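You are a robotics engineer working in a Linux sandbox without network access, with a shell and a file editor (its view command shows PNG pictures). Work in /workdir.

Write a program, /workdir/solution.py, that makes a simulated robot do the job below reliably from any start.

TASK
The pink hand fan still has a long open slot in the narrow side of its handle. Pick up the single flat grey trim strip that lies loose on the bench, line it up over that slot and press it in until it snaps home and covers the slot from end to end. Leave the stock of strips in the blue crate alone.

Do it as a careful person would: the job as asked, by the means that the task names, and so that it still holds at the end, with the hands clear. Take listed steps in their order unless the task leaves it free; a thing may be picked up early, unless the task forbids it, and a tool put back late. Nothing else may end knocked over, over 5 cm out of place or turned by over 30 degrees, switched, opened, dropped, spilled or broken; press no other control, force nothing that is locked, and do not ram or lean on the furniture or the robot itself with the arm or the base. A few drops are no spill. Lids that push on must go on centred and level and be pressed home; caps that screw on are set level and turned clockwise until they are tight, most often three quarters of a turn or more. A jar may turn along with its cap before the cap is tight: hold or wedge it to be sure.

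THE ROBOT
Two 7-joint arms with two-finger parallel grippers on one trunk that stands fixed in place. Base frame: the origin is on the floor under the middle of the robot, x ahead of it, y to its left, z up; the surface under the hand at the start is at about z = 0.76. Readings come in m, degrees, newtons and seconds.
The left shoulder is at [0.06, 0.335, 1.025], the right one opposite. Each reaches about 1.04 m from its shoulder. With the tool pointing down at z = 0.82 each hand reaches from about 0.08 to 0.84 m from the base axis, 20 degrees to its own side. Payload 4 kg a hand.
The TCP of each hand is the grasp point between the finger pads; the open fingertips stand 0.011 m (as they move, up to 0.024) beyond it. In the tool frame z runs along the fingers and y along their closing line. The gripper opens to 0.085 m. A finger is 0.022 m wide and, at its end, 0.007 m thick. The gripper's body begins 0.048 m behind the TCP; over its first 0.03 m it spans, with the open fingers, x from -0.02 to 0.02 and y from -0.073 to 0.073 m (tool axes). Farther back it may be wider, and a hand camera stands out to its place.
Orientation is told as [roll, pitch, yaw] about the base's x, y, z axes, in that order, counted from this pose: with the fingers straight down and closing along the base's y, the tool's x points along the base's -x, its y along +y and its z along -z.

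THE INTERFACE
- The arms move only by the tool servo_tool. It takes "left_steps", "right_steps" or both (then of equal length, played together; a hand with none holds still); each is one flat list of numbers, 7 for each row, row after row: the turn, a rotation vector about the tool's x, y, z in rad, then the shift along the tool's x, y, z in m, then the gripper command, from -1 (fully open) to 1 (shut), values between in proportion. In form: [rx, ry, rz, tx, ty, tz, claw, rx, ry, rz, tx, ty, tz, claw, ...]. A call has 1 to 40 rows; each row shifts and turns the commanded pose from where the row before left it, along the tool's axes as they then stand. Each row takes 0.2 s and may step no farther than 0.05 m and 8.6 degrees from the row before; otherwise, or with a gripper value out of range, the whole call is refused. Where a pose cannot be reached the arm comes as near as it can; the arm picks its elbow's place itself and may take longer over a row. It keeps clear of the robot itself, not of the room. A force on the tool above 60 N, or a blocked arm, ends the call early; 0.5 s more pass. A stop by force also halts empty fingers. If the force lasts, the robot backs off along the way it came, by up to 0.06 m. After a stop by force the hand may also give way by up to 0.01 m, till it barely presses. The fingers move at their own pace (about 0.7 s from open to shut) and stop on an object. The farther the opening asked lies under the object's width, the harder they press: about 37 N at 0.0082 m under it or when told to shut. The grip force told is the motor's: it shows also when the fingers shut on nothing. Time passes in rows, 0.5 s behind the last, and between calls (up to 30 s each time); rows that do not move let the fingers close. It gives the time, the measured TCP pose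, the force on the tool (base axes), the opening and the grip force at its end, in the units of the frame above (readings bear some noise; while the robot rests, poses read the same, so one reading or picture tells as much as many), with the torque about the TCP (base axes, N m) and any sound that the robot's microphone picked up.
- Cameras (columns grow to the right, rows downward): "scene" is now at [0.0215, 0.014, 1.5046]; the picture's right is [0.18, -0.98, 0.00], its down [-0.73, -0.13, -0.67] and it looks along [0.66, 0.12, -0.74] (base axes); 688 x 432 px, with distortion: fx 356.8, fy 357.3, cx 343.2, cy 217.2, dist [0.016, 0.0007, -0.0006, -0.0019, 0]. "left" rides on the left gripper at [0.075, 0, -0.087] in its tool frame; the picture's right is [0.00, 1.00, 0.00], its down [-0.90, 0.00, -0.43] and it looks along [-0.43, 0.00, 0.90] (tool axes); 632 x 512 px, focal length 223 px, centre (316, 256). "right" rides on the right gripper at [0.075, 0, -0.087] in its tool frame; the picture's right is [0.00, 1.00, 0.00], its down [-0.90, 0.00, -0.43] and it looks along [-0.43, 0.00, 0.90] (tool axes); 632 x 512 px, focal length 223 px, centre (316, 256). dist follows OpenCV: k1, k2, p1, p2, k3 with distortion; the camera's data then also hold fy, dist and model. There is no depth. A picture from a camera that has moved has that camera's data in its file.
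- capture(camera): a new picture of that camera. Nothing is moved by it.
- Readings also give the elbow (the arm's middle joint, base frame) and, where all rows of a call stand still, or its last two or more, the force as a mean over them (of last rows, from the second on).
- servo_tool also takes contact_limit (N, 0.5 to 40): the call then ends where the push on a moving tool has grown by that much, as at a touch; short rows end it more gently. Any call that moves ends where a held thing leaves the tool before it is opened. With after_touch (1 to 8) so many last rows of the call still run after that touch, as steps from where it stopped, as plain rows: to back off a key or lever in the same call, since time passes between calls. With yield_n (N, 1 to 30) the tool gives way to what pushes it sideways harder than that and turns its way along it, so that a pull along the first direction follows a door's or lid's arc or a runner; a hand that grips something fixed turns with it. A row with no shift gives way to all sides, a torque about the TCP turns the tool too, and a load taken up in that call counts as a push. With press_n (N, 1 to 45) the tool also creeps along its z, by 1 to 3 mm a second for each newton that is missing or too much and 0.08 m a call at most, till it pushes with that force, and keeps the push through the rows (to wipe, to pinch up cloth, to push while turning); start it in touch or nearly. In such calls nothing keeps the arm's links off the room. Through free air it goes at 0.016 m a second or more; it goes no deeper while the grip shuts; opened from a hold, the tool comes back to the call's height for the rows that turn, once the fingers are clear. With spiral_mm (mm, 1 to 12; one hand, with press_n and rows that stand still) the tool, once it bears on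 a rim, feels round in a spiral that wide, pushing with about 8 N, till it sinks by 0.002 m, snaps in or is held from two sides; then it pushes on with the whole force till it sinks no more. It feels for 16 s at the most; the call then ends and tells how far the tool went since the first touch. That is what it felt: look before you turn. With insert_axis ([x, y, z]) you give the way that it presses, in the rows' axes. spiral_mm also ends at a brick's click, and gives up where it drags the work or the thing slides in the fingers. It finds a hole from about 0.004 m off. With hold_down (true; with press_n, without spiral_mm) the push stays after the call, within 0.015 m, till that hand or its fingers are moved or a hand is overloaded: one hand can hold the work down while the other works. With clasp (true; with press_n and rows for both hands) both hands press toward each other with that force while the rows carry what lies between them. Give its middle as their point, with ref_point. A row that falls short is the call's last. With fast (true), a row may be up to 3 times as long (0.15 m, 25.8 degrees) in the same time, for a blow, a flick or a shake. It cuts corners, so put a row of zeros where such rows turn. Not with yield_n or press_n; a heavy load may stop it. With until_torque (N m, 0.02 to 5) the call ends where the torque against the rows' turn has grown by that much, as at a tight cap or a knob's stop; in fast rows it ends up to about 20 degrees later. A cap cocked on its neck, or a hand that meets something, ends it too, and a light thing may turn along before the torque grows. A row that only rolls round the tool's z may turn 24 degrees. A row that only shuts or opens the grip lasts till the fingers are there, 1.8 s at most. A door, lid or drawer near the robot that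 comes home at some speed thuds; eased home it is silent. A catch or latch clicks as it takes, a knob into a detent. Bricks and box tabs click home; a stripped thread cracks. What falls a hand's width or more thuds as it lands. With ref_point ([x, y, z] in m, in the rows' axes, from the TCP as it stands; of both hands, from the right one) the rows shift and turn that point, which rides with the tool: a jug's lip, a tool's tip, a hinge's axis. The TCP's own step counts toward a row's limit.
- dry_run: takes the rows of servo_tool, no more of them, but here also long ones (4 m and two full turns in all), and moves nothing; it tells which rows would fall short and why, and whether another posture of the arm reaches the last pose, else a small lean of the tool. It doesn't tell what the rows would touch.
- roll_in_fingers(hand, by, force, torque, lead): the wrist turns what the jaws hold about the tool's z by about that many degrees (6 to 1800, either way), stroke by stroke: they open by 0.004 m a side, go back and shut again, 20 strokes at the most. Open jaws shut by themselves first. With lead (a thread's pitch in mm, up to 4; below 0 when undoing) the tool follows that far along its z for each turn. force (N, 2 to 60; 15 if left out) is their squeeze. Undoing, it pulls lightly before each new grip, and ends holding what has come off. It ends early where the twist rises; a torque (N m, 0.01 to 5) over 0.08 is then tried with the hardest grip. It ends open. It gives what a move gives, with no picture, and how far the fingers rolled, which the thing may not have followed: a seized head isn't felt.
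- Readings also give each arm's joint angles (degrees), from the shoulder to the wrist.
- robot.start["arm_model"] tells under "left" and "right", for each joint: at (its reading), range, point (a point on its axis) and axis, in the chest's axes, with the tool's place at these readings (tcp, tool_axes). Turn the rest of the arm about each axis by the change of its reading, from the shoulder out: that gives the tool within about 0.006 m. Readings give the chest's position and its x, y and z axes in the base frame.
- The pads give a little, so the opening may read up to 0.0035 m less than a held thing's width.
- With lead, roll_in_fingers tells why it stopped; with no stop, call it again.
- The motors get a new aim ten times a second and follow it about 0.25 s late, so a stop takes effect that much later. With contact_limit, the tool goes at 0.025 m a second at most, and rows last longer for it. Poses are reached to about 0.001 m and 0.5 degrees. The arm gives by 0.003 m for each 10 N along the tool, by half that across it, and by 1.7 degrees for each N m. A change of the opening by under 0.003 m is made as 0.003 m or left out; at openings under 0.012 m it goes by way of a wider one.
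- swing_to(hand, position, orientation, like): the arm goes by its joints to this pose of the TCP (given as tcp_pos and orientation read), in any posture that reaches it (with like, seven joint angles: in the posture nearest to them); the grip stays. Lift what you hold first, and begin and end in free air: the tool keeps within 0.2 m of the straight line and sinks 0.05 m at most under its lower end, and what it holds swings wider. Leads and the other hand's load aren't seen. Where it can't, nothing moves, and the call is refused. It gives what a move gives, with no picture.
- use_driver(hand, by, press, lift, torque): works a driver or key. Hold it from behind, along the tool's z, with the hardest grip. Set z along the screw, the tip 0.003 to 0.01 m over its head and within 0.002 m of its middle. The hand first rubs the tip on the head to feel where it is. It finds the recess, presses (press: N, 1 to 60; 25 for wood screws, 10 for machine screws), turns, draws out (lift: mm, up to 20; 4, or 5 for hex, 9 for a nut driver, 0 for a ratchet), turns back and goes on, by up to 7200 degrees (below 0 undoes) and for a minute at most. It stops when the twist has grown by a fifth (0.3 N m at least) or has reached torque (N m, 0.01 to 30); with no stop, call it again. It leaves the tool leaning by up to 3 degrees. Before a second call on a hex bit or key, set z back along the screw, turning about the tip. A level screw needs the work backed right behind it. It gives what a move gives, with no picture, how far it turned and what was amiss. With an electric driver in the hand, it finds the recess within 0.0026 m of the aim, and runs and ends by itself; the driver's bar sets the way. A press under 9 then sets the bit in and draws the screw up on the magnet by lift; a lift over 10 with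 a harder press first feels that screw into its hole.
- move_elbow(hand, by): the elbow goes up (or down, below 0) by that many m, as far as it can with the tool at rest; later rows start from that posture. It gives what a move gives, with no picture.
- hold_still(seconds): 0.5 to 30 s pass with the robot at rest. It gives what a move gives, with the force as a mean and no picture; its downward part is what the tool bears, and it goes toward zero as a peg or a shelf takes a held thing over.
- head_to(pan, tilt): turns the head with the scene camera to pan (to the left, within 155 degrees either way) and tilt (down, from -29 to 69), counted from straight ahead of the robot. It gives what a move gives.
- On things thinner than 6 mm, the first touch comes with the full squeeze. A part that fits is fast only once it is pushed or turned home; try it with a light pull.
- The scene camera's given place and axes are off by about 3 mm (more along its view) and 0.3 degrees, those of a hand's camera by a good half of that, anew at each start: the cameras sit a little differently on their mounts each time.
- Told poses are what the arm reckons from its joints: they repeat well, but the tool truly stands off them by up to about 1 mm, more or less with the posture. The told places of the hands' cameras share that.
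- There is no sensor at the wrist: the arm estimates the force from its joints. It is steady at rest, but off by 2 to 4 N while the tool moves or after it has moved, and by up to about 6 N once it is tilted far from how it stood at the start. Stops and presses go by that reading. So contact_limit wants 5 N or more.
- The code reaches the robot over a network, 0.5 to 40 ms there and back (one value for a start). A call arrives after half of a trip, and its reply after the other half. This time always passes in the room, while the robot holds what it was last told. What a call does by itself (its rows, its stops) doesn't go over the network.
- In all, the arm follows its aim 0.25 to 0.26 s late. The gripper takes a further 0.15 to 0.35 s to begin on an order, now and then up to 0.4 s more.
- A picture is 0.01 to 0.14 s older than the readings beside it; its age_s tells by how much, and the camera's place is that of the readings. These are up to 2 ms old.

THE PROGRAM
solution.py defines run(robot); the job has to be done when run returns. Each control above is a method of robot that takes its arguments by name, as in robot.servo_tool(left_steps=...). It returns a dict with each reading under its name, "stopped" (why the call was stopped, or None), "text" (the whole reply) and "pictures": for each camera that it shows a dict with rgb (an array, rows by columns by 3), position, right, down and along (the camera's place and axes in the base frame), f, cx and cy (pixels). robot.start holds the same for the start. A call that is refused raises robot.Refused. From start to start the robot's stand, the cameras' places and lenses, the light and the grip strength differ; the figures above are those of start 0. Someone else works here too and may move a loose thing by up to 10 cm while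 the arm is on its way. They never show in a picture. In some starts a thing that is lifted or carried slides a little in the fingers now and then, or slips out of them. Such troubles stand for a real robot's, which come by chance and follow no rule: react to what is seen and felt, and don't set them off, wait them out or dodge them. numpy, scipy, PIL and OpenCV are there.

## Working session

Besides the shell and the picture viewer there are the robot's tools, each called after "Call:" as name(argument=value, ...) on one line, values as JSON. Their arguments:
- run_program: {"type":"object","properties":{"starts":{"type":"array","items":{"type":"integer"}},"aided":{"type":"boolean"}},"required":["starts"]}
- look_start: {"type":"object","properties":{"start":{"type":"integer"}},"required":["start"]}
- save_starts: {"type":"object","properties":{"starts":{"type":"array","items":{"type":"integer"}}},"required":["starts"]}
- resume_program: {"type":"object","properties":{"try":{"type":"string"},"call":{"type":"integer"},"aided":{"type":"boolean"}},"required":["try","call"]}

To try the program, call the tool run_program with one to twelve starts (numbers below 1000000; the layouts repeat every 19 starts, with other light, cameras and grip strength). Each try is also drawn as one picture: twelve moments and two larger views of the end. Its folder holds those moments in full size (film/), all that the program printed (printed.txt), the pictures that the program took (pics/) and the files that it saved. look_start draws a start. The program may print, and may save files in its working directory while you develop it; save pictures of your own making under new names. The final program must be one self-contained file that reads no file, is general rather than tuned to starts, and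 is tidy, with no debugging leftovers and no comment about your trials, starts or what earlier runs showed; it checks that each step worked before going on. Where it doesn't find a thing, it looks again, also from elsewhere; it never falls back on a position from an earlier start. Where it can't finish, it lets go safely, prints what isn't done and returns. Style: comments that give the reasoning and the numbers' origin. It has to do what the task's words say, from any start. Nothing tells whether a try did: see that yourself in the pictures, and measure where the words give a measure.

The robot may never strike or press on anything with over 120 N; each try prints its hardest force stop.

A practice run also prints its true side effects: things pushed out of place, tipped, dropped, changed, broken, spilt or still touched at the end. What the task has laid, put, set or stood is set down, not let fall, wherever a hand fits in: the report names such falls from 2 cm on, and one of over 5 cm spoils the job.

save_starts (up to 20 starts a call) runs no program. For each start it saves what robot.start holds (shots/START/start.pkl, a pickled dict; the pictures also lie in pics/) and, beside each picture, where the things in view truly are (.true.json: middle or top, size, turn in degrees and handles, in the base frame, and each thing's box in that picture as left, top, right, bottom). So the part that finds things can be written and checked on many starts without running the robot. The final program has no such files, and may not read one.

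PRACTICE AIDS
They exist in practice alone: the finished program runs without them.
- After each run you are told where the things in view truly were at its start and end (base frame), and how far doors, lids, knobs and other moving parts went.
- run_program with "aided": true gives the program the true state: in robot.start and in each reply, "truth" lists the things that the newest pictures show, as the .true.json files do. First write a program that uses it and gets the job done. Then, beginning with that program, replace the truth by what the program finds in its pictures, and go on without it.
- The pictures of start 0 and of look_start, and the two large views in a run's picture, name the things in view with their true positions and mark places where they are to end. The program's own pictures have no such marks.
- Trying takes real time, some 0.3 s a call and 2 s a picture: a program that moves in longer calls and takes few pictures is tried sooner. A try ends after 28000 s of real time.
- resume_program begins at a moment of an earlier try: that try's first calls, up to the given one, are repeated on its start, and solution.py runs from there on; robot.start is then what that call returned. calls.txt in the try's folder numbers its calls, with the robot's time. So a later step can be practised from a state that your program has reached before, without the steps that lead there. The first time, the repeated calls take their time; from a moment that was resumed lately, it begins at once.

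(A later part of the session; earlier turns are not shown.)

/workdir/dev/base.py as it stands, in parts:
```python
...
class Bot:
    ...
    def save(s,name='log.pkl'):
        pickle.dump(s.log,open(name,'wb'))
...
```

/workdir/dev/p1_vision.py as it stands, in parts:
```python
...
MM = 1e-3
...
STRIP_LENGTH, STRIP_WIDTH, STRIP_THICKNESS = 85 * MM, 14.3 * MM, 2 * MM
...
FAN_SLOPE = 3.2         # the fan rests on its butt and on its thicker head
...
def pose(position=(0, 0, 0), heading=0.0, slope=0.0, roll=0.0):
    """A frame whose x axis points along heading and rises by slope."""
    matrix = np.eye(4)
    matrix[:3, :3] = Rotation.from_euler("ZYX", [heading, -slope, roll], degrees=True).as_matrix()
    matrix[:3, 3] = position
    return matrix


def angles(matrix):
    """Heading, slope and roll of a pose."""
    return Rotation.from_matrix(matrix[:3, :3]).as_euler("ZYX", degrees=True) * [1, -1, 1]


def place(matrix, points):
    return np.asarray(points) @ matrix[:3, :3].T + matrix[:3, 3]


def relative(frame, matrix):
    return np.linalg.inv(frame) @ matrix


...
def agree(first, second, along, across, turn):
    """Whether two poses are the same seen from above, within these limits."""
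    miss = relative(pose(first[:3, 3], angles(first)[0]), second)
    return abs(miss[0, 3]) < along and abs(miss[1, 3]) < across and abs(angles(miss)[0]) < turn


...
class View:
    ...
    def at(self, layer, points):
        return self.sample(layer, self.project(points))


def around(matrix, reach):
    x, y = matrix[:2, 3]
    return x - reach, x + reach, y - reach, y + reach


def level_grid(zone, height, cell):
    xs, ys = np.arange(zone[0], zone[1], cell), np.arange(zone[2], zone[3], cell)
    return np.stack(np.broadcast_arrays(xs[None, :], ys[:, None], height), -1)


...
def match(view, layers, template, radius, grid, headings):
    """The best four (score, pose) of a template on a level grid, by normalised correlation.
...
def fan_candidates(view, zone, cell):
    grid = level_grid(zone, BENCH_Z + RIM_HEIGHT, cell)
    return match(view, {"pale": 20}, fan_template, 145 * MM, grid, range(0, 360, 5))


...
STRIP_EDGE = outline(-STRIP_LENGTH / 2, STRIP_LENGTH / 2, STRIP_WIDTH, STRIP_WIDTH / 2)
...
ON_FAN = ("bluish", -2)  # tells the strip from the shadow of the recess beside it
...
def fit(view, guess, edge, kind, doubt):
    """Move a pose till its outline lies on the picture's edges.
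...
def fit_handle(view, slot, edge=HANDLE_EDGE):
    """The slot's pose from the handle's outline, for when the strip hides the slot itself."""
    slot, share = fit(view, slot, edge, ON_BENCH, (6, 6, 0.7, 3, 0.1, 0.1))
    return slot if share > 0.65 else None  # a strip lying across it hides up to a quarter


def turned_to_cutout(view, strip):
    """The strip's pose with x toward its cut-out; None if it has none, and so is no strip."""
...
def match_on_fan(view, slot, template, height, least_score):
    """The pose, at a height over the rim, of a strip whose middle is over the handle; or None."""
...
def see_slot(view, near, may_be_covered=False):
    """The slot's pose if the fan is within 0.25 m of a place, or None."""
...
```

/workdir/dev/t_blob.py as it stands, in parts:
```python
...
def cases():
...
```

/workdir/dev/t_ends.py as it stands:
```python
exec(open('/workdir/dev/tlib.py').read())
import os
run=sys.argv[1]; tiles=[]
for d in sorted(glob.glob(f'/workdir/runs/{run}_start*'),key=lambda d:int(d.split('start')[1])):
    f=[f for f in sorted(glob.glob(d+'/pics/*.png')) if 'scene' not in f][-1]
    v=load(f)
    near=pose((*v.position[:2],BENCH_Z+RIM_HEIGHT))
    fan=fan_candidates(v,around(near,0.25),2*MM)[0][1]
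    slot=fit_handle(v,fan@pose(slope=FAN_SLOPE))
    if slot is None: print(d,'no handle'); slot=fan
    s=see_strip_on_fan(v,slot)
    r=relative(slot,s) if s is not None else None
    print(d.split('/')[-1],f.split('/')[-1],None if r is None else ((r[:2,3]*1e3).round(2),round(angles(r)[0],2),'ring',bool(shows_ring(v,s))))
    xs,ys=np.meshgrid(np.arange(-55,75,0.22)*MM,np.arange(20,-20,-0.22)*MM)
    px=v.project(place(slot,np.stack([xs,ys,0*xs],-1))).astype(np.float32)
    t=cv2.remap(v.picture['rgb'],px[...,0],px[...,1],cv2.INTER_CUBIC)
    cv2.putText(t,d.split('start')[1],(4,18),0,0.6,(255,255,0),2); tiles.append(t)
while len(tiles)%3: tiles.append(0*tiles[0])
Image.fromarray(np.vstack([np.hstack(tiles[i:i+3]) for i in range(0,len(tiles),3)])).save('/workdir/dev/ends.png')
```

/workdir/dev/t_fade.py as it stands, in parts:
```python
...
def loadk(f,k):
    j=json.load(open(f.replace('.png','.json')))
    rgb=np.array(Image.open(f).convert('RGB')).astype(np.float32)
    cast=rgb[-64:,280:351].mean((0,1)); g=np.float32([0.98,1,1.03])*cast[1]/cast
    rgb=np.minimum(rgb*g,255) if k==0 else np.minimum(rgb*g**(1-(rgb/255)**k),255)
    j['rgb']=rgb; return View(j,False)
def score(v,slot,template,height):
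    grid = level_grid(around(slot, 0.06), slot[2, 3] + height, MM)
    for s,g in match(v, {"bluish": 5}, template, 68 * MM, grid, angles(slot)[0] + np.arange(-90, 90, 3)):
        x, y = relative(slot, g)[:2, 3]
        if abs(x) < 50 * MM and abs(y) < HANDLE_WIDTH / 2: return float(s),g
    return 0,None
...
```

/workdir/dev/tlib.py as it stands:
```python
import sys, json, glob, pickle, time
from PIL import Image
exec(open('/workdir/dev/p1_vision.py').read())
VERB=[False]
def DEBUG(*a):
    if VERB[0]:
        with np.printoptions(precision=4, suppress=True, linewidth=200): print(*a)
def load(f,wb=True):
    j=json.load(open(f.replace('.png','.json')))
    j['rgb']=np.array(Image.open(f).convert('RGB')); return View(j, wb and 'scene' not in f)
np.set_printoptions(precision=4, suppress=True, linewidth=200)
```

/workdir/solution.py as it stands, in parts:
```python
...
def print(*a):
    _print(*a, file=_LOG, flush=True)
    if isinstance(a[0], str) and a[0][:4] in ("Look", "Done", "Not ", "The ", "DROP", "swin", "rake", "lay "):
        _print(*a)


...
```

```bash
cd /workdir && cp dev/final_v2.py solution.py && cat > dev/t_margin.py <<'E'
import glob,re,sys,numpy as np
Q={}
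def add(k,v,d): Q.setdefault(k,[]).append((round(v,3),d))
for d in sorted(sum([glob.glob(f'runs/{r}_start*') for r in sys.argv[1:]],[])):
    try: L=open(d+'/log.txt').read().splitlines()
    except: continue
    n=d.split('start')[1]
    # main path only: up to the first setback
    for i,l in enumerate(L):
        if l.startswith('Looking'): break
        num=lambda s:[float(x) for x in re.findall(r'-?\d+\.?\d*(?:e-?\d+)?',s)]
        if l.startswith('  fan?') and 'picture' in L[i-1]+L[i-4]: add('fan score >0.5',num(l)[0],n)
        if l.startswith('  flat?') and 'picture' in L[i-1]: add('flat score >0.4',num(l)[0],n)
        if l.startswith('  on fan? strip'): add('on fan >0.68',num(l)[0],n)
        if l.startswith('    fit '):
            t=l.split(); k=t[1]+' '+t[2]; v=num(l[l.index('['):]); add('share '+k,float(t[3]),n)
            if k in('120 red','132 grey'): add('z '+k,v[2],n)
        if l.startswith('    cutout'): v=num(l); add('cutout >20',abs(v[0]-v[1]),n)
        if l.startswith('    ring'): add('ring >0.02',num(l)[0],n)
        if l.startswith('  pinched'): add('pinch width',num(l)[0]*1e3,n)
        if l.startswith('  covers ('):
            v=num(l); add('covers x',v[0],n); add('covers y',v[1],n); add('covers h',v[3],n)
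        if l.startswith('  press') and not any(k.startswith('  press') for k in L[i+1:i+5]): add('last press N',num(l)[2],n); add('peak press',max(num(k)[2] for k in L[:i+1] if k.startswith('  press')),n)
    add('presses',sum(k.startswith('  press') for k in L[:i+1]),n)
    add('landings',sum(k.startswith('  landed') for k in L[:i+1]),n)
for k,v in Q.items():
    v.sort(); print(k,len(v),'low',v[:4],'high',v[-3:])
E
python3 dev/t_margin.py 039 040 047 048; python3 dev/t_ends.py 047 ; cp dev/ends.png /tmp/e47.png; python3 dev/t_ends.py 048; python3 -c "
from PIL import Image; import numpy as np
Image.fromarray(np.vstack([np.array(Image.open(f)) for f in ('/tmp/e47.png','dev/ends.png')])).save('dev/ends.png')"
```

```text
fan score >0.5 96 low [(0.66, '36'), (0.68, '69010'), (0.68, '778019'), (0.69, '879020')] high [(0.87, '17'), (0.87, '18'), (0.87, '23')]
share 120 red 135 low [(0.91, '879020'), (0.92, '18'), (0.92, '24'), (0.92, '31')] high [(1.0, '70011'), (1.0, '778019'), (1.0, '980021')]
z 120 red 135 low [(-8.02, '26'), (-6.25, '26'), (-5.19, '26'), (-4.16, '65006')] high [(3.68, '383024'), (3.79, '22'), (4.14, '32')]
flat score >0.4 144 low [(0.77, '31'), (0.77, '71012'), (0.79, '21'), (0.81, '31')] high [(0.91, '36'), (0.91, '374015'), (0.92, '34')]
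share 132 grey 144 low [(1.0, '14'), (1.0, '14'), (1.0, '14'), (1.0, '15')] high [(1.0, '980021'), (1.0, '980021'), (1.0, '980021')]
z 132 grey 144 low [(-5.64, '26'), (-5.24, '26'), (-4.93, '26'), (-4.27, '374015')] high [(4.11, '22'), (4.17, '383024'), (4.28, '383024')]
cutout >20 216 low [(53.0, '71012'), (59.0, '36'), (64.0, '71012'), (89.0, '23')] high [(207.0, '282023'), (212.0, '778019'), (223.0, '778019')]
ring >0.02 48 low [(0.033, '71012'), (0.034, '18'), (0.036, '23'), (0.039, '22')] high [(0.121, '778019'), (0.13, '282023'), (0.14, '66007')]
pinch width 48 low [(14.3, '181022'), (14.3, '19'), (14.3, '20'), (14.3, '23')] high [(14.5, '374015'), (14.5, '383024'), (14.5, '778019')]
share 80 grey 39 low [(0.88, '63004'), (0.9, '23'), (0.9, '778019'), (0.92, '475016')] high [(1.0, '67008'), (1.0, '69010'), (1.0, '980021')]
share 62 grey 82 low [(0.73, '67008'), (0.81, '62003'), (0.82, '181022'), (0.82, '62003')] high [(1.0, '35'), (1.0, '576017'), (1.0, '61002')]
share 80 tint 82 low [(0.6, '34'), (0.61, '36'), (0.7, '29'), (0.71, '34')] high [(1.0, '37'), (1.0, '60001'), (1.0, '65006')]
share 152 grey 72 low [(0.93, '27'), (0.93, '67008'), (0.94, '69010'), (0.95, '19')] high [(1.0, '34'), (1.0, '61002'), (1.0, '66007')]
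on fan >0.68 72 low [(0.72, '61002'), (0.74, '61002'), (0.75, '14'), (0.77, '21')] high [(0.9, '16'), (0.9, '70011'), (0.92, '16')]
share 132 bluish 72 low [(0.61, '36'), (0.83, '23'), (0.83, '66007'), (0.83, '778019')] high [(1.0, '70011'), (1.0, '980021'), (1.0, '980021')]
covers x 72 low [(-0.77, '64005'), (-0.7, '63004'), (-0.62, '980021'), (-0.61, '21')] high [(0.07, '37'), (0.13, '37'), (0.43, '36')]
covers y 72 low [(-0.34, '19'), (-0.31, '475016'), (-0.28, '677018'), (-0.27, '67008')] high [(0.19, '31'), (0.22, '66007'), (0.3, '36')]
covers h 72 low [(-0.42, '172013'), (-0.42, '21'), (-0.36, '69010'), (-0.32, '16')] high [(0.49, '63004'), (0.49, '65006'), (0.71, '63004')]
last press N 36 low [(20.1, '16'), (20.5, '32'), (21.1, '34'), (21.6, '383024')] high [(26.4, '980021'), (26.6, '21'), (26.8, '677018')]
peak press 36 low [(20.1, '16'), (20.5, '32'), (21.1, '34'), (21.6, '383024')] high [(26.4, '980021'), (26.6, '21'), (26.8, '677018')]
presses 48 low [(0, '15'), (0, '17'), (0, '18'), (0, '20')] high [(8, '61002'), (8, '63004'), (8, '71012')]
landings 48 low [(0, '15'), (0, '17'), (0, '18'), (0, '20')] high [(8, '35'), (8, '677018'), (9, '16')]
047_start60001 059_left.png (array([-0.13, -0.12]), np.float64(-0.13), 'ring', True)
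047_start61002 057_left.png (array([-0.37, -0.08]), np.float64(-0.27), 'ring', True)
047_start62003 057_left.png (array([-0.33,  0.17]), np.float64(0.29), 'ring', True)
047_start63004 059_left.png (array([-0.34, -0.05]), np.float64(0.49), 'ring', True)
047_start64005 055_left.png (array([-0.31, -0.06]), np.float64(-0.29), 'ring', True)
047_start65006 056_left.png (array([-0.51, -0.06]), np.float64(0.51), 'ring', True)
047_start66007 056_left.png (array([-0.2 , -0.14]), np.float64(0.02), 'ring', True)
047_start67008 055_left.png (array([-0.46,  0.  ]), np.float64(-0.21), 'ring', True)
047_start68009 122_left.png (array([-0.39, -0.03]), np.float64(0.1), 'ring', True)
047_start69010 055_left.png (array([-0.  ,  0.04]), np.float64(-0.06), 'ring', True)
047_start70011 055_left.png (array([-0.12, -0.04]), np.float64(-0.19), 'ring', True)
047_start71012 058_left.png (array([ 0.09, -0.07]), np.float64(-0.08), 'ring', True)
048_start172013 055_left.png (array([-0.33, -0.04]), np.float64(-0.2), 'ring', True)
048_start181022 061_left.png (array([-0.35, -0.09]), np.float64(-0.09), 'ring', True)
048_start273014 056_left.png (array([-0.2, -0.1]), np.float64(0.11), 'ring', True)
048_start282023 157_left.png (array([-0.29,  0.05]), np.float64(0.52), 'ring', True)
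048_start374015 132_left.png (array([-0.21, -0.11]), np.float64(0.24), 'ring', True)
048_start383024 060_left.png (array([-0.31,  0.02]), np.float64(0.27), 'ring', True)
048_start475016 059_left.png (array([-0.38, -0.07]), np.float64(-0.25), 'ring', True)
048_start576017 057_left.png (array([-0.1,  0. ]), np.float64(-0.08), 'ring', True)
048_start677018 063_left.png (array([-0.63,  0.11]), np.float64(0.07), 'ring', True)
048_start778019 056_left.png (array([-0.26,  0.14]), np.float64(-0.04), 'ring', True)
048_start879020 125_left.png (array([-0.3 ,  0.05]), np.float64(0.2), 'ring', True)
048_start980021 058_left.png (array([-0.39, -0.04]), np.float64(-0.04), 'ring', True)
```

View /workdir/dev/ends.png

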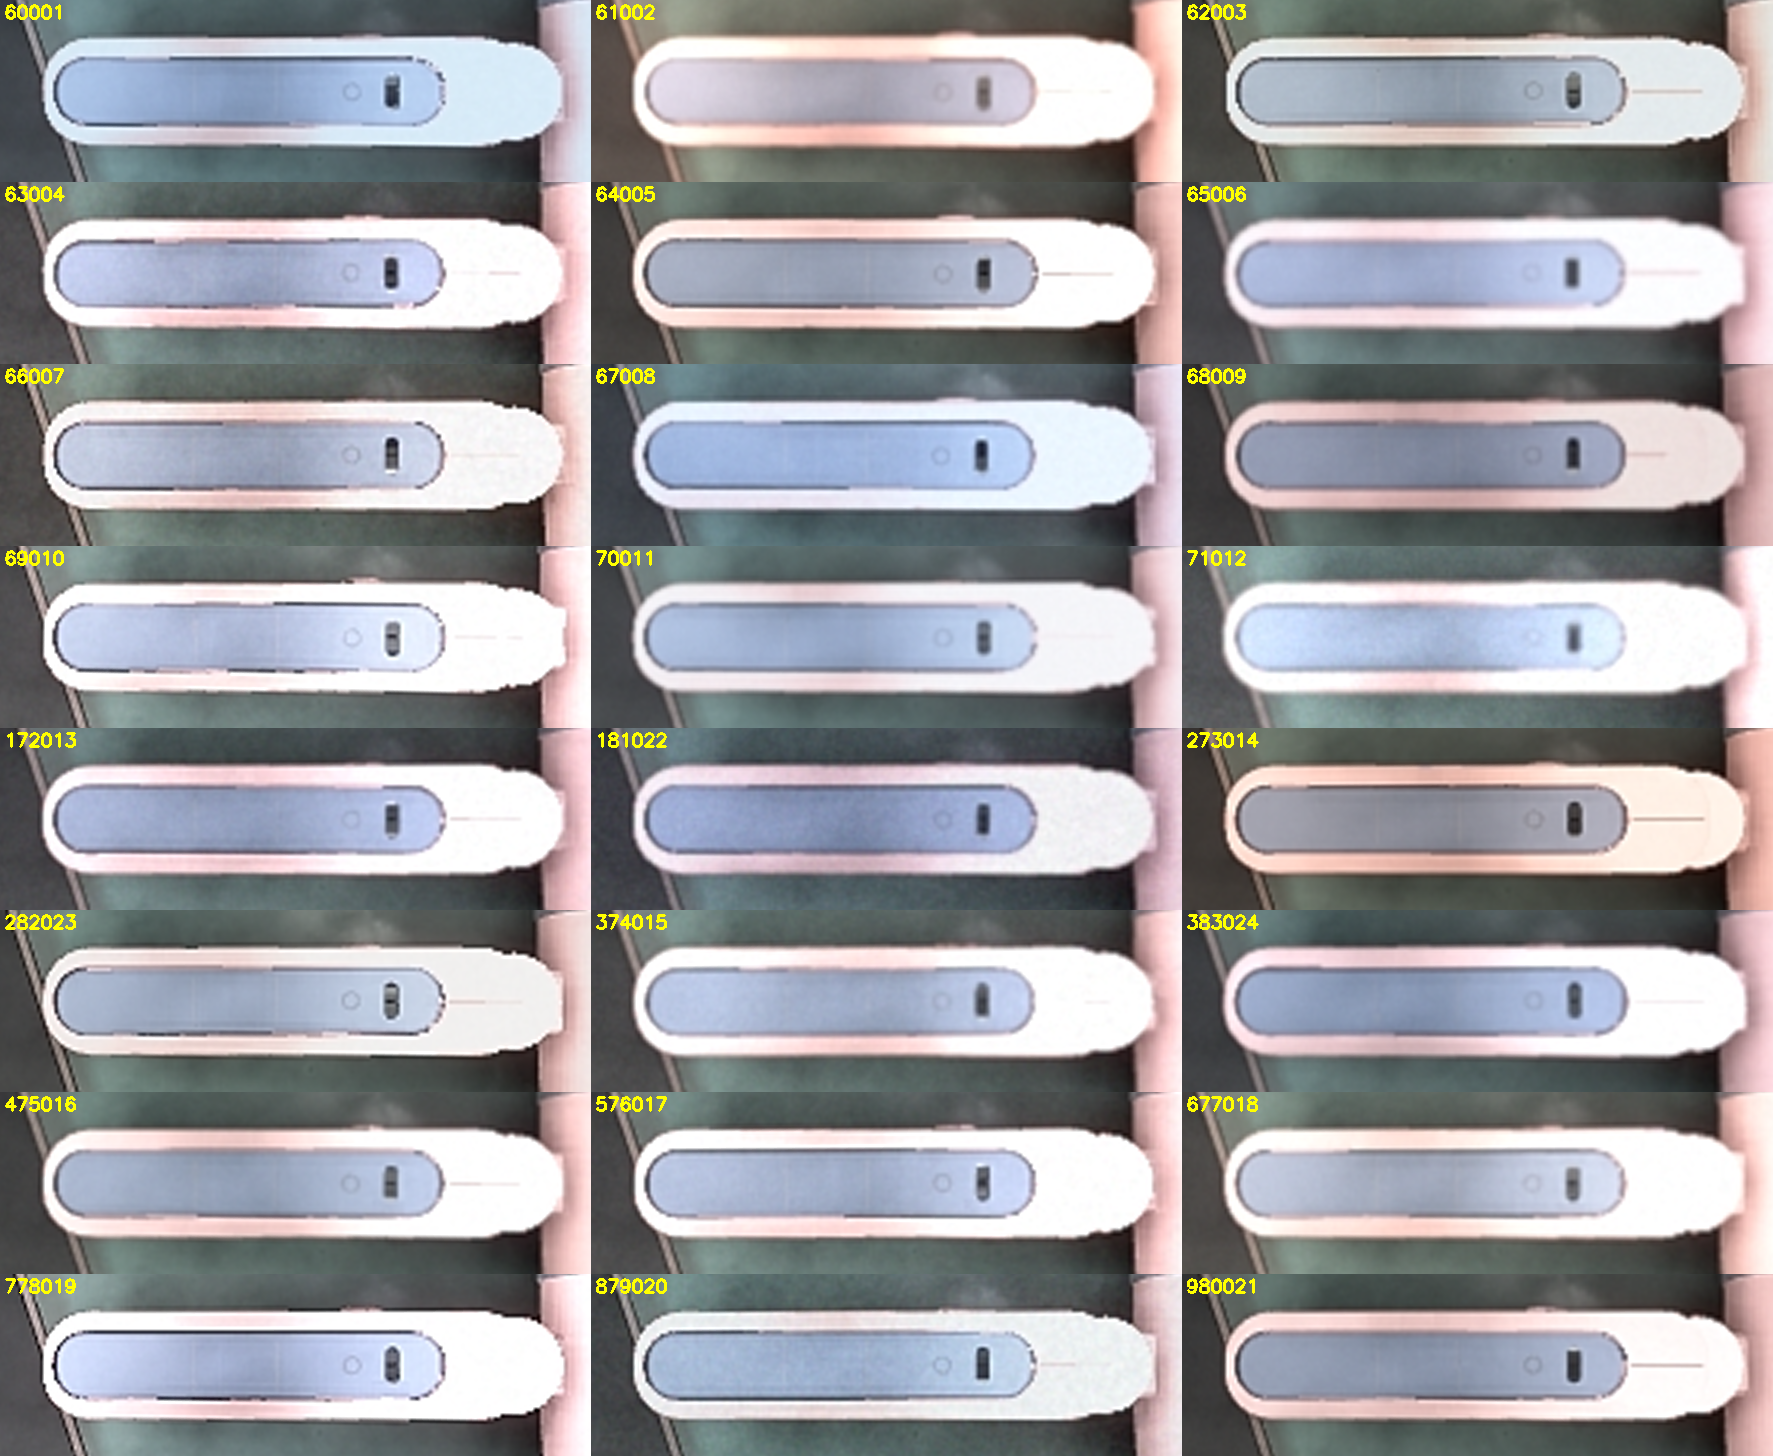

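```bash
cd /workdir && cat > dev/t_fade4.py <<'E'
src=open('/workdir/dev/t_fade.py').read()
exec(src.split("KS=")[0])
def one(f):
    v=load(f)
    slot=see_slot(v,pose((0.74,-0.07,0.80)),True)
    if slot is None:
        fan=fan_candidates(v,around(pose(v.position),0.2),2*MM)[0][1]
        slot=fit_handle(v,fan@pose(slope=FAN_SLOPE))
    if slot is None: return f[14:],None
    s=score(v,slot,strip_template,2*MM)[0]; full=score(loadk(f,0),slot,strip_template,2*MM)[0]
    g=match_on_fan(v,slot,strip_template,STRIP_THICKNESS,0.2)
    if g is None: return f[14:],0,0,0,False,None
    st,share=fit(v,g,STRIP_EDGE,ON_FAN,(3,3,0.7,3,0.3,0.3)); r=relative(slot,st)
    return f[14:],round(s,2),round(full,2),round(float(share),2),turned_to_cutout(v,st) is not None,((r[:2,3]*1e3).round().tolist(),round(angles(r)[0]))
cs=list(cases())
up=[f for f,p,yaw,tilt,z in cs if z[1]>0.79 and 20<tilt<160]
flatfar=[f for f,p,yaw,tilt,z in cs if z[0]>0.795 and z[1]<0.812 and (tilt<12 or tilt>168) and any(k in f for k in ('/04','/039','/03'))]
flat=[]
for d in ('047_start61002','047_start71012','048_start273014','039_start14','039_start21','040_start36','046_start3502','046_start55512','045_start808'):
    flat+=[f for f in sorted(glob.glob('/workdir/runs/'+d+'/pics/*.png')) if 'scene' not in f][-2:]
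print(len(up),len(flatfar),len(flat),flush=True)
with Pool(2) as p:
    for name,fs in (('not flat',up),('flat',flat),('flat other',flatfar[::max(1,len(flatfar)//70)])):
        R=sorted([r for r in p.map(one,fs) if r[1] is not None],key=lambda r:r[1])
        print(name,len(R)); [print(r) for r in (R[-14:] if name=='not flat' else R[:22])]
E
time python3 dev/t_fade4.py
```

```text
135 403 18
not flat 106
('042_start31/pics/041_left.png', 0.35, 0.33, 0.3, False, ([21.0, -11.0], 0))
('041_start31/pics/038_left.png', 0.36, 0.34, 0.35, False, ([24.0, -8.0], 5))
('041_start31/pics/046_left.png', 0.36, 0.32, 0.35, False, ([14.0, -13.0], 0))
('041_start36/pics/180_right.png', 0.37, 0.55, 0.39, False, ([27.0, -8.0], 10))
('041_start36/pics/080_right.png', 0.38, 0.45, 0.32, False, ([25.0, 7.0], -11))
('042_start31/pics/056_right.png', 0.44, 0.44, 0.22, False, ([25.0, -8.0], 13))
('041_start31/pics/122_right.png', 0.46, 0.46, 0.3, False, ([27.0, -9.0], 6))
('044_start33/pics/107_left.png', 0.51, 0.51, 0.64, False, ([24.0, 4.0], 0))
('026_start2/pics/112_left.png', 0.57, 0, 0.55, False, ([24.0, 3.0], 0))
('029_start5/pics/140_left.png', 0.57, 0.57, 0.92, False, ([-21.0, 1.0], -8))
('029_start10/pics/157_left.png', 0.6, 0.6, 0.72, True, ([11.0, -1.0], 10))
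('029_start10/pics/169_left.png', 0.6, 0.6, 0.83, True, ([10.0, -1.0], 9))
('029_start10/pics/180_left.png', 0.6, 0.6, 0.75, False, ([10.0, -1.0], 9))
('029_start10/pics/146_left.png', 0.62, 0.62, 0.84, True, ([9.0, -1.0], 10))
flat 18
('047_start61002/pics/057_left.png', 0.72, 0.83, 0.98, True, ([-0.0, -0.0], 0))
('047_start61002/pics/041_left.png', 0.75, 0.83, 0.86, True, ([-0.0, -0.0], 0))
('048_start273014/pics/056_left.png', 0.78, 0.82, 0.97, True, ([-0.0, -0.0], 0))
('039_start14/pics/055_left.png', 0.79, 0.84, 0.91, True, ([-0.0, 0.0], 0))
('046_start3502/pics/041_left.png', 0.8, 0.81, 0.99, True, ([-0.0, -0.0], 0))
('046_start3502/pics/057_left.png', 0.8, 0.82, 0.97, True, ([-0.0, 0.0], 0))
('048_start273014/pics/039_left.png', 0.81, 0.83, 0.99, True, ([-0.0, -0.0], 0))
('039_start21/pics/038_left.png', 0.81, 0.81, 0.98, True, ([-1.0, -0.0], -1))
('039_start21/pics/054_left.png', 0.81, 0.81, 0.95, True, ([-0.0, 0.0], 0))
('046_start55512/pics/054_left.png', 0.81, 0.8, 0.88, True, ([-0.0, -0.0], 0))
('039_start14/pics/040_left.png', 0.82, 0.83, 0.9, True, ([-0.0, -0.0], 0))
('040_start36/pics/040_left.png', 0.82, 0.88, 0.92, True, ([-0.0, 0.0], 0))
('046_start55512/pics/038_left.png', 0.82, 0.8, 0.84, True, ([-0.0, 0.0], 0))
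('040_start36/pics/055_left.png', 0.84, 0.82, 0.96, True, ([-0.0, -0.0], 0))
('047_start71012/pics/040_left.png', 0.85, 0.81, 0.96, True, ([-0.0, 0.0], 0))
('047_start71012/pics/058_left.png', 0.86, 0.84, 0.89, True, ([0.0, -0.0], 0))
('045_start808/pics/053_left.png', 0.88, 0.79, 0.7, True, ([-0.0, 0.0], 0))
('045_start808/pics/069_left.png', 0.88, 0.81, 0.92, True, ([0.0, -0.0], 0))
flat other 80
('044_start31/pics/120_left.png', 0.35, 0.34, 0.84, True, ([-2.0, -0.0], 0))
('044_start31/pics/037_left.png', 0.46, 0.46, 0.7, True, ([-16.0, 3.0], 9))
('044_start32/pics/223_left.png', 0.69, 0.67, 0.98, True, ([-44.0, 1.0], -18))
('039_start20/pics/064_left.png', 0.73, 0.82, 0.79, True, ([-22.0, -3.0], -13))
('039_start20/pics/081_left.png', 0.75, 0.81, 0.92, True, ([-22.0, -3.0], -13))
('041_start36/pics/151_right.png', 0.75, 0.7, 0.79, True, ([12.0, 1.0], -1))
('044_start36/pics/094_left.png', 0.75, 0.76, 0.99, True, ([-23.0, 3.0], 0))
('030_start0/pics/121_left.png', 0.77, 0.77, 0.98, True, ([12.0, 0.0], 1))
('029_start2/pics/038_left.png', 0.78, 0.68, 0.83, True, ([-24.0, 5.0], -4))
('044_start25/pics/035_left.png', 0.78, 0.82, 0.97, True, ([-24.0, -1.0], -5))
('044_start36/pics/136_left.png', 0.78, 0.87, 0.95, True, ([-18.0, 2.0], 0))
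('041_start34/pics/040_left.png', 0.79, 0.84, 0.82, True, ([-20.0, 0.0], 1))
('041_start29/pics/034_left.png', 0.8, 0.87, 0.98, True, ([-14.0, 2.0], 0))
('030_start5/pics/038_left.png', 0.81, 0.8, 0.94, True, ([-27.0, 1.0], 0))
('041_start37/pics/123_left.png', 0.83, 0.75, 0.93, True, ([-23.0, 1.0], 0))
('028_start1/pics/038_left.png', 0.84, 0.86, 0.95, True, ([-3.0, 5.0], -29))
('031_start12/pics/037_left.png', 0.84, 0.83, 0.98, True, ([-17.0, 2.0], 0))
('044_start25/pics/064_left.png', 0.84, 0.84, 0.94, True, ([-3.0, 0.0], 6))
('044_start32/pics/065_left.png', 0.84, 0.83, 0.96, True, ([-1.0, -10.0], -16))
('029_start1/pics/035_left.png', 0.85, 0.84, 0.99, True, ([7.0, -2.0], 1))
('030_start1/pics/123_left.png', 0.85, 0.84, 0.92, True, ([8.0, 0.0], 0))
('030_start10/pics/123_left.png', 0.85, 0.85, 0.91, True, ([10.0, 0.0], 1))
real	4m31.807s
user	8m10.546s
sys	0m30.706s
```

```bash
cd /workdir && python3 - <<'E'
from PIL import Image; import numpy as np
fs=['044_start31/pics/120_left.png','044_start31/pics/037_left.png','029_start10/pics/146_left.png']
Image.fromarray(np.hstack([np.array(Image.open('runs/'+f).convert('RGB')) for f in fs])).save('pics/low.png')
E
grep -v '^      J' runs/044_start31/log.txt | cut -c1-170 | sed -n '28,130p'
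```

```text
 [27] picture | TRUE d fan [0.813, -0.079, 0.783] -18.0 3 [0.76, 0.806] | TRUE strip [0.788, -0.068, 0.803] -10.0 3 [0.799, 0.807]
  fan? 0.83 [ 0.7984 -0.0717  0.8024] -19.999999999999993
    fit 120 red 0.45 [-5.93  0.96  9.06  0.52  0.01 -0.    0.33]
    fit 152 grey 0.86 [ 4.78 -0.84 -0.47  1.78 -0.   -0.    0.11]
 [29] picture | TRUE d fan [0.813, -0.079, 0.783] -18.0 3 [0.76, 0.806] | TRUE strip [0.788, -0.068, 0.803] -10.0 3 [0.799, 0.807]
  flat? 0.72 [ 0.8658 -0.2661  0.762 ] 0.0
    fit 132 grey 0.46 [ 3.23  4.97  4.34  2.28 -0.03 -0.04  0.96]
    cutout [0. 0.]
  flat? 0.49 [ 0.9288 -0.0861  0.762 ] 164.0
    fit 132 grey 0.47 [-4.75 -0.51 -6.63 -0.32  0.08  0.05 -0.38]
    cutout [-6. -2.]
  flat? 0.46 [ 0.7863 -0.0666  0.762 ] 172.0
    fit 132 grey 0.64 [-3.33  2.52  3.51 -1.58 -0.03  0.01  1.22]
    cutout [0. 0.]
  on fan? strip_t 0.47 [ 0.7866 -0.0662  0.8023] -9.221509072159952
  on fan? strip_t 0.3 [ 0.8316 -0.0772  0.8023] -30.221509072159957
  on fan? upright 0.39 [ 0.7896 -0.0602  0.8093] -9.221509072159952
 [31] picture | TRUE d fan [0.813, -0.079, 0.783] -18.0 3 [0.76, 0.806] | TRUE strip [0.788, -0.068, 0.803] -10.0 3 [0.799, 0.807]
  flat? 0.48 [ 0.7998 -0.0816  0.762 ] 164.0
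    fit 132 grey 0.71 [ 6.92 -2.15 16.79  5.25 -0.09  0.01  0.59]
    cutout [ 1. 95.]
  flat? 0.45 [ 0.8418 -0.0966  0.762 ] 160.0
    fit 132 grey 0.36 [ 0.37 -1.37  7.39  0.08 -0.03  0.03  1.08]
    cutout [-3.  0.]
  flat? 0.42 [ 0.8838 -0.2661  0.762 ] 0.0
    fit 132 grey 0.48 [-6.36 -1.53  1.92  2.3  -0.03  0.07 -0.71]
    cutout [-2.  4.]
  on fan? strip_t 0.61 [ 0.7906 -0.0662  0.8023] -12.221509072159954
 [33] picture | TRUE d fan [0.813, -0.079, 0.783] -18.0 3 [0.76, 0.806] | TRUE strip [0.788, -0.068, 0.803] -10.0 3 [0.799, 0.807]
  flat? 0.45 [0.7308 0.0204 0.762 ] 119.99999999999999
    fit 132 grey 0.68 [-1.64  0.66  5.33 -0.67  0.16  0.03 -1.66]
    cutout [1. 0.]
  flat? 0.43 [ 0.9363 -0.0726  0.762 ] 168.0
    fit 132 grey 0.25 [-6.23 -3.97 -8.67  0.03  0.21  0.04 -0.52]
    cutout [2. 1.]
  flat? 0.38 [ 0.9573 -0.1086  0.762 ] 68.00000000000001
  on fan? upright 0.23 [ 0.7916 -0.0622  0.8093] -9.221509072159952
  upright? 0.35 [ 0.7863 -0.0611  0.7743] 172.0
  upright? 0.31 [ 0.8133 -0.1531  0.7743] 4.0
  upright? 0.37 [ 0.9273 -0.0681  0.7743] 0.0
 [35] picture | TRUE d fan [0.813, -0.079, 0.783] -18.0 3 [0.76, 0.806] | TRUE strip [0.788, -0.068, 0.803] -10.0 3 [0.799, 0.807]
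  flat? 0.55 [ 0.7841 -0.0657  0.762 ] 172.0
    fit 132 grey 0.64 [-3.16  2.15  1.55 -1.54 -0.04  0.01  1.25]
    cutout [-1.  2.]
  flat? 0.52 [ 0.8786 -0.2637  0.762 ] 0.0
    fit 132 grey 0.45 [-3.14  1.64  1.29  2.21 -0.03 -0.03  0.54]
    cutout [-0. -8.]
  flat? 0.48 [ 0.9281 -0.0852  0.762 ] 164.0
    fit 132 grey 0.44 [ -6.15  -1.02 -12.28  -0.11   0.19   0.03  -0.11]
    cutout [ 0. -1.]
  on fan? strip_t 0.61 [ 0.7876 -0.0652  0.8023] -6.221509072159954
  on fan? upright 0.41 [ 0.7846 -0.0602  0.8093] -6.221509072159954
 [37] picture | TRUE d fan [0.813, -0.079, 0.783] -18.0 3 [0.76, 0.806] | TRUE strip [0.788, -0.068, 0.803] -10.0 3 [0.799, 0.807]
  flat? 0.44 [ 0.8426 -0.0957  0.762 ] 156.0
    fit 132 grey 0.48 [-0.31  1.99 -0.21  3.51  0.04  0.04  1.29]
    cutout [7. 0.]
  flat? 0.44 [ 0.7991 -0.0807  0.762 ] 164.0
    fit 132 grey 0.7 [ 6.45 -0.2  11.91  5.31 -0.07  0.02  0.75]
    cutout [-0. 25.]
  flat? 0.41 [ 0.9986 -0.1392  0.762 ] 0.0
    fit 132 grey 0.58 [-4.28  5.47  7.2  -0.96  0.31  0.08 -1.7 ]
    cutout [-14.  -3.]
  on fan? strip_t 0.47 [ 0.8276 -0.0772  0.8023] -21.22150907215995
 [39] picture | TRUE d fan [0.813, -0.079, 0.783] -18.0 3 [0.76, 0.806] | TRUE strip [0.788, -0.068, 0.803] -10.0 3 [0.799, 0.807]
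  flat? 0.45 [0.7466 0.0108 0.762 ] 119.99999999999999
    fit 132 grey 0.61 [ 0.09  0.14  3.59 -0.19  0.14  0.03 -1.6 ]
    cutout [0. 1.]
  flat? 0.43 [ 0.9341 -0.0702  0.762 ] 168.0
    fit 132 grey 0.23 [ 2.15 -1.85 -2.34 -1.03  0.    0.04 -0.21]
    cutout [16. -0.]
  flat? 0.38 [ 0.9551 -0.1062  0.762 ] 72.0
  on fan? upright 0.23 [ 0.7906 -0.0622  0.8093] -9.221509072159952
  unsettled? [ 0.7587 -0.0601  0.7743] 29 8
  upright? 0.35 [ 0.8776 -0.1632  0.7743] 168.0
  upright? 0.3 [ 0.8796 -0.1602  0.7743] 166.0
  upright? 0.34 [ 0.8766 -0.1662  0.7743] 170.0
 [43] picture | TRUE d fan [0.813, -0.079, 0.783] -18.0 3 [0.76, 0.806]
 [47] picture | TRUE d fan [0.813, -0.079, 0.783] -18.0 3 [0.76, 0.806]
 [49] picture | TRUE d fan [0.813, -0.079, 0.783] -18.0 3 [0.76, 0.806] | TRUE strip [0.788, -0.068, 0.803] -10.0 3 [0.799, 0.807]
  flat? 0.6 [ 0.779  -0.0675  0.762 ] 172.0
    fit 132 grey 0.65 [-3.41  0.38 12.06 -2.32  0.    0.    0.39]
    cutout [-0.  6.]
  flat? 0.48 [0.8105 0.072  0.762 ] 119.99999999999999
    fit 132 grey 0.7 [-0.01  0.22  3.79  0.03  0.15  0.04 -1.65]
    cutout [-1. -2.]
  flat? 0.45 [ 0.9215 -0.0855  0.762 ] 160.0
    fit 132 grey 0.45 [ -6.47  -0.79 -18.31   2.58   0.21   0.04  -0.07]
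    cutout [-5. -1.]
  on fan? strip_t 0.82 [ 0.7876 -0.0662  0.8023] -9.221509072159952
    fit 132 bluish 0.88 [ 0.17 -0.44  0.56 -0.41 -0.    0.    0.52]
    cutout [66. -0.]
found on the fan [ 0.7877 -0.0666  0.8019] [-9.6008  3.1455 -0.5773] slot [ 0.8026 -0.0742  0.8003] [-18.2215   3.1965  -0.1003]
hold left [ 0. 32.  0.]
 [51] picture | TRUE d fan [0.813, -0.079, 0.783] -18.0 3 [0.76, 0.806] | TRUE strip [0.788, -0.068, 0.803] -10.0 3 [0.799, 0.807]
  on fan? strip_t 0.81 [ 0.7886 -0.0672  0.8023] -9.221509072159952
    fit 132 bluish 0.77 [-0.94  0.37  1.03 -0.56 -0.04  0.    0.46]
    cutout [68.  0.]
  fan? 0.82 [ 0.7986 -0.0722  0.8024] -19.999999999999993
    fit 120 red 0.38 [-1.93 -0.05  3.17  0.41 -0.   -0.    0.11]
  fan? 0.58 [ 0.9886 -0.1302  0.8024] 165.0
    fit 120 red 0.49 [ 6.37 -3.04  5.12  6.4  -0.07  0.02  1.14]
 [54] picture | TRUE d fan [0.813, -0.079, 0.783] -18.0 3 [0.76, 0.806] | TRUE strip [0.788, -0.068, 0.803] -10.0 3 [0.799, 0.807]
  on fan? strip_t 0.75 [ 0.7886 -0.0672  0.8023] -9.221509072159952
```

View /workdir/pics/low.png

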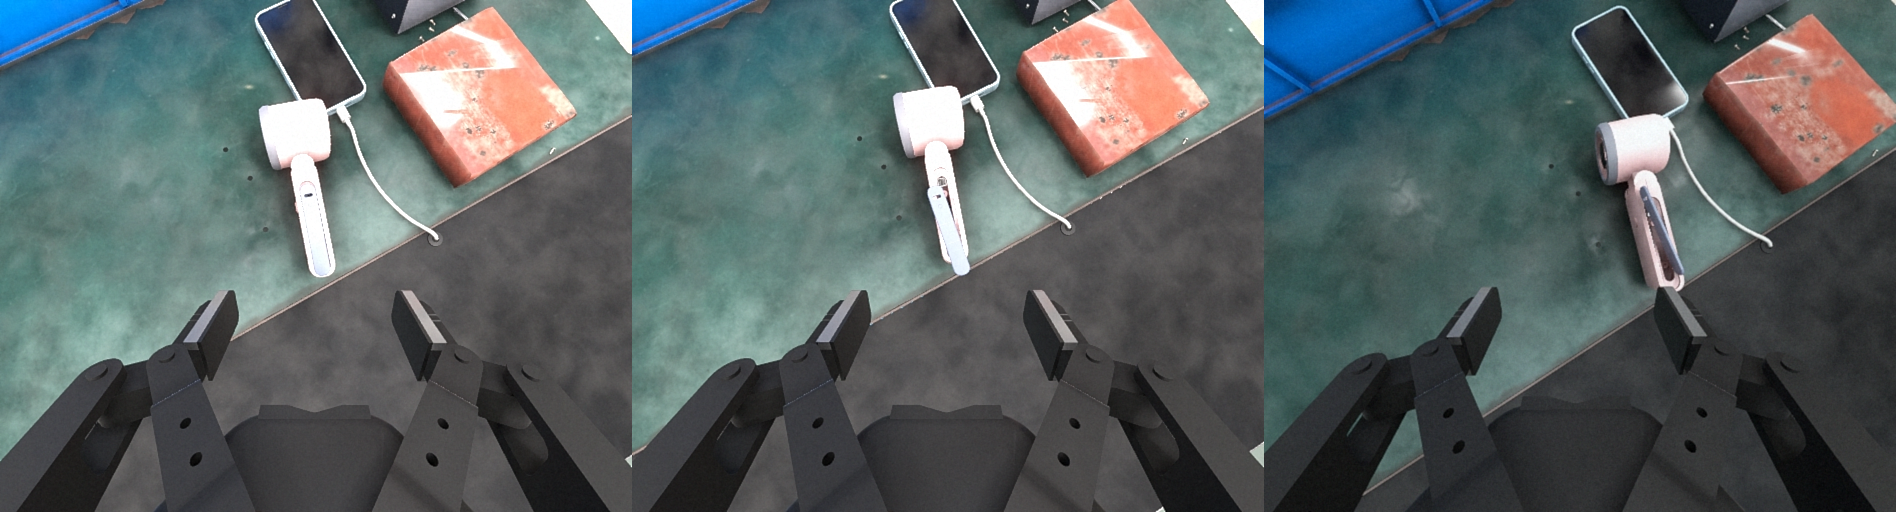

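```bash
cd /workdir && cat > dev/t_fade5.py <<'E'
src=open('/workdir/dev/t_fade.py').read()
exec(src.split("KS=")[0])
import os
def getslot(f):
    v=load(f)
    slot=see_slot(v,pose((0.76,-0.07,0.80)),True)
    return f,slot
if not os.path.exists('/workdir/dev/slots.pkl'):
    cs=list(cases())
    G={'up':[f for f,p,yaw,tilt,z in cs if z[1]>0.79 and 20<tilt<160][::2]+[f'/workdir/runs/029_start10/pics/{n}_left.png' for n in (146,157,169,180)],
       'other':[f for f,p,yaw,tilt,z in cs if z[0]>0.795 and z[1]<0.812 and (tilt<12 or tilt>168) and any(k in f for k in ('/04','/03'))][::6]+['/workdir/runs/044_start31/pics/120_left.png','/workdir/runs/044_start31/pics/037_left.png'],
       'seated':[],'empty':[]}
    for d in sorted(glob.glob('/workdir/runs/04[5678]_*')+glob.glob('/workdir/runs/039_*')+glob.glob('/workdir/runs/044_*')):
        p=[f for f in sorted(glob.glob(d+'/pics/*.png')) if 'scene' not in f and '/000' not in f]
        G['seated']+=p[-1:]; G['empty']+=p[:1]
    G['seated']+=[f'/workdir/runs/045_start808/pics/{n}_left.png' for n in ('038','042','045')]
    with Pool(2) as p: pickle.dump({k:[r for r in p.map(getslot,fs) if r[1] is not None] for k,fs in G.items()},open('/workdir/dev/slots.pkl','wb'))
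G=pickle.load(open('/workdir/dev/slots.pkl','rb'))
def dark(v,slot):
    inner=level_grid((-30*MM,20*MM,-2*MM,2.1*MM),0,2*MM)
    g=v.at('grey',place(slot,inner))
    return round(float(np.percentile(g,10))),round(float(np.median(g)))
if __name__=='__main__':
  for k,R in G.items():
    out=sorted((dark(load(f),s),f[14:]) for f,s in R)
    print(k,len(out)); print('  low',out[:5]); print('  high',out[-7:])
E
time python3 dev/t_fade5.py
```

```text
up 53
  low [((44, 115), '034_start5/pics/151_left.png'), ((44, 117), '036_start5/pics/151_left.png'), ((45, 71), '029_start10/pics/149_left.png'), ((46, 75), '029_start10/pics/159_left.png'), ((51, 74), '029_start10/pics/166_left.png')]
  high [((113, 139), '026_start2/pics/033_left.png'), ((120, 137), '041_start36/pics/178_right.png'), ((120, 139), '026_start0/pics/032_left.png'), ((123, 136), '026_start2/pics/110_left.png'), ((131, 168), '041_start31/pics/043_left.png'), ((143, 160), '026_start2/pics/046_left.png'), ((145, 165), '041_start31/pics/038_left.png')]
other 69
  low [((65, 206), '029_start0/pics/034_left.png'), ((69, 180), '039_start20/pics/064_left.png'), ((73, 176), '039_start20/pics/089_left.png'), ((86, 130), '044_start32/pics/067_left.png'), ((88, 210), '028_start0/pics/033_left.png')]
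  high [((218, 227), '032_start12/pics/034_left.png'), ((219, 225), '030_start0/pics/081_left.png'), ((220, 227), '030_start12/pics/034_left.png'), ((229, 247), '044_start31/pics/037_left.png'), ((233, 241), '044_start31/pics/085_left.png'), ((249, 252), '044_start31/pics/120_left.png'), ((250, 252), '044_start31/pics/118_left.png')]
seated 71
  low [((117, 121), '046_start55512/pics/054_left.png'), ((127, 141), '039_start18/pics/339_left.png'), ((130, 139), '044_start35/pics/114_left.png'), ((131, 142), '046_start10708/pics/055_left.png'), ((132, 139), '045_start1212/pics/054_left.png')]
  high [((187, 199), '047_start69010/pics/055_left.png'), ((188, 201), '047_start71012/pics/058_left.png'), ((197, 203), '045_start808/pics/038_left.png'), ((201, 206), '046_start4703/pics/059_left.png'), ((208, 218), '046_start2001/pics/057_left.png'), ((215, 219), '045_start808/pics/045_left.png'), ((216, 220), '045_start808/pics/042_left.png')]
empty 68
  low [((76, 95), '046_start21909/pics/008_left.png'), ((77, 100), '045_start1111/pics/008_left.png'), ((80, 96), '046_start55512/pics/008_left.png'), ((80, 97), '048_start273014/pics/008_left.png'), ((83, 103), '046_start10708/pics/008_left.png')]
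  high [((130, 154), '045_start909/pics/008_left.png'), ((130, 163), '039_start24/pics/008_left.png'), ((134, 159), '048_start677018/pics/008_left.png'), ((137, 164), '046_start2001/pics/008_left.png'), ((139, 155), '047_start71012/pics/008_left.png'), ((139, 164), '044_start31/pics/008_left.png'), ((142, 161), '045_start707/pics/008_left.png')]
real	2m56.837s
user	4m53.001s
sys	0m41.608s
```

```bash
cd /workdir && cat > dev/t_fade6.py <<'E'
exec(open('/workdir/dev/t_fade5.py').read().split("if __name__")[0])
def variants(f):
    v=load(f); rgb=v.picture['rgb'].astype(np.float32)
    cast=rgb[-64:,280:351].mean((0,1)); g=np.float32([0.98,1,1.03])*cast[1]/cast
    full=np.minimum(rgb*g,255); eased=rgb*g**(1-(rgb/255)**3)
    b=lambda a:a[...,2]-a[...,:2].max(2)
    mx=np.maximum(full,eased)
    B=full.copy(); B[...,2]=mx[...,2]
    return v,{'full':b(full),'eased':b(eased),'max':np.maximum(b(full),b(eased)),'blue':b(B)}
def one(a):
    f,slot=a; v,L=variants(f); out=[]
    for n,l in L.items():
        v.layers['bluish']=np.ascontiguousarray(l,np.float32)
        grid = level_grid(around(slot, 0.05), slot[2, 3] + 2*MM, MM)
        s=max([s for s,g in match(v, {"bluish": 5}, strip_template, 53 * MM, grid, angles(slot)[0] + np.arange(-6, 7, 3)) if agree(slot,g,.01,.005,10)],default=0)
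        st,sh=fit(v,slot@pose((0,0,STRIP_THICKNESS)),STRIP_EDGE,ON_FAN,(3,3,0.7,3,0.3,0.3))
        out.append((s,sh,abs(relative(slot,st)[0,3])*1e3))
    return out
with Pool(2) as p:
    for k in ('seated','empty'):
        a=np.array(p.map(one,G[k]))
        for i,n in enumerate(('full','eased','max','blue')):
            print(k,n,'score',np.sort(a[:,i,0])[[0,1,2,3,-1]].round(2),'share',np.sort(a[:,i,1])[[0,1,2,3,-1]].round(2),'x',np.sort(a[:,i,2])[-3:].round(2))
E
time python3 dev/t_fade6.py
```

```text
seated full score [0.67 0.73 0.73 0.73 0.89] share [0.78 0.83 0.84 0.87 1.  ] x [0.37 0.4  0.4 ]
seated eased score [0.72 0.77 0.78 0.78 0.89] share [0.76 0.81 0.83 0.84 1.  ] x [0.44 0.45 0.55]
seated max score [0.77 0.79 0.8  0.81 0.89] share [0.76 0.83 0.84 0.84 1.  ] x [0.4  0.41 0.44]
seated blue score [0.77 0.79 0.79 0.8  0.92] share [0.73 0.83 0.83 0.83 1.  ] x [0.41 0.43 0.44]
empty full score [0. 0. 0. 0. 0.] share [0.02 0.02 0.02 0.05 0.7 ] x [ 7.28  8.96 10.03]
empty eased score [0. 0. 0. 0. 0.] share [0.01 0.02 0.05 0.07 0.79] x [6.91 6.91 7.33]
empty max score [0. 0. 0. 0. 0.] share [0.02 0.02 0.05 0.08 0.76] x [ 7.33  8.96 10.03]
empty blue score [0. 0. 0. 0. 0.] share [0.02 0.02 0.05 0.06 0.7 ] x [ 8.96 10.03 11.06]
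real	0m22.495s
user	0m41.329s
sys	0m1.412s
```

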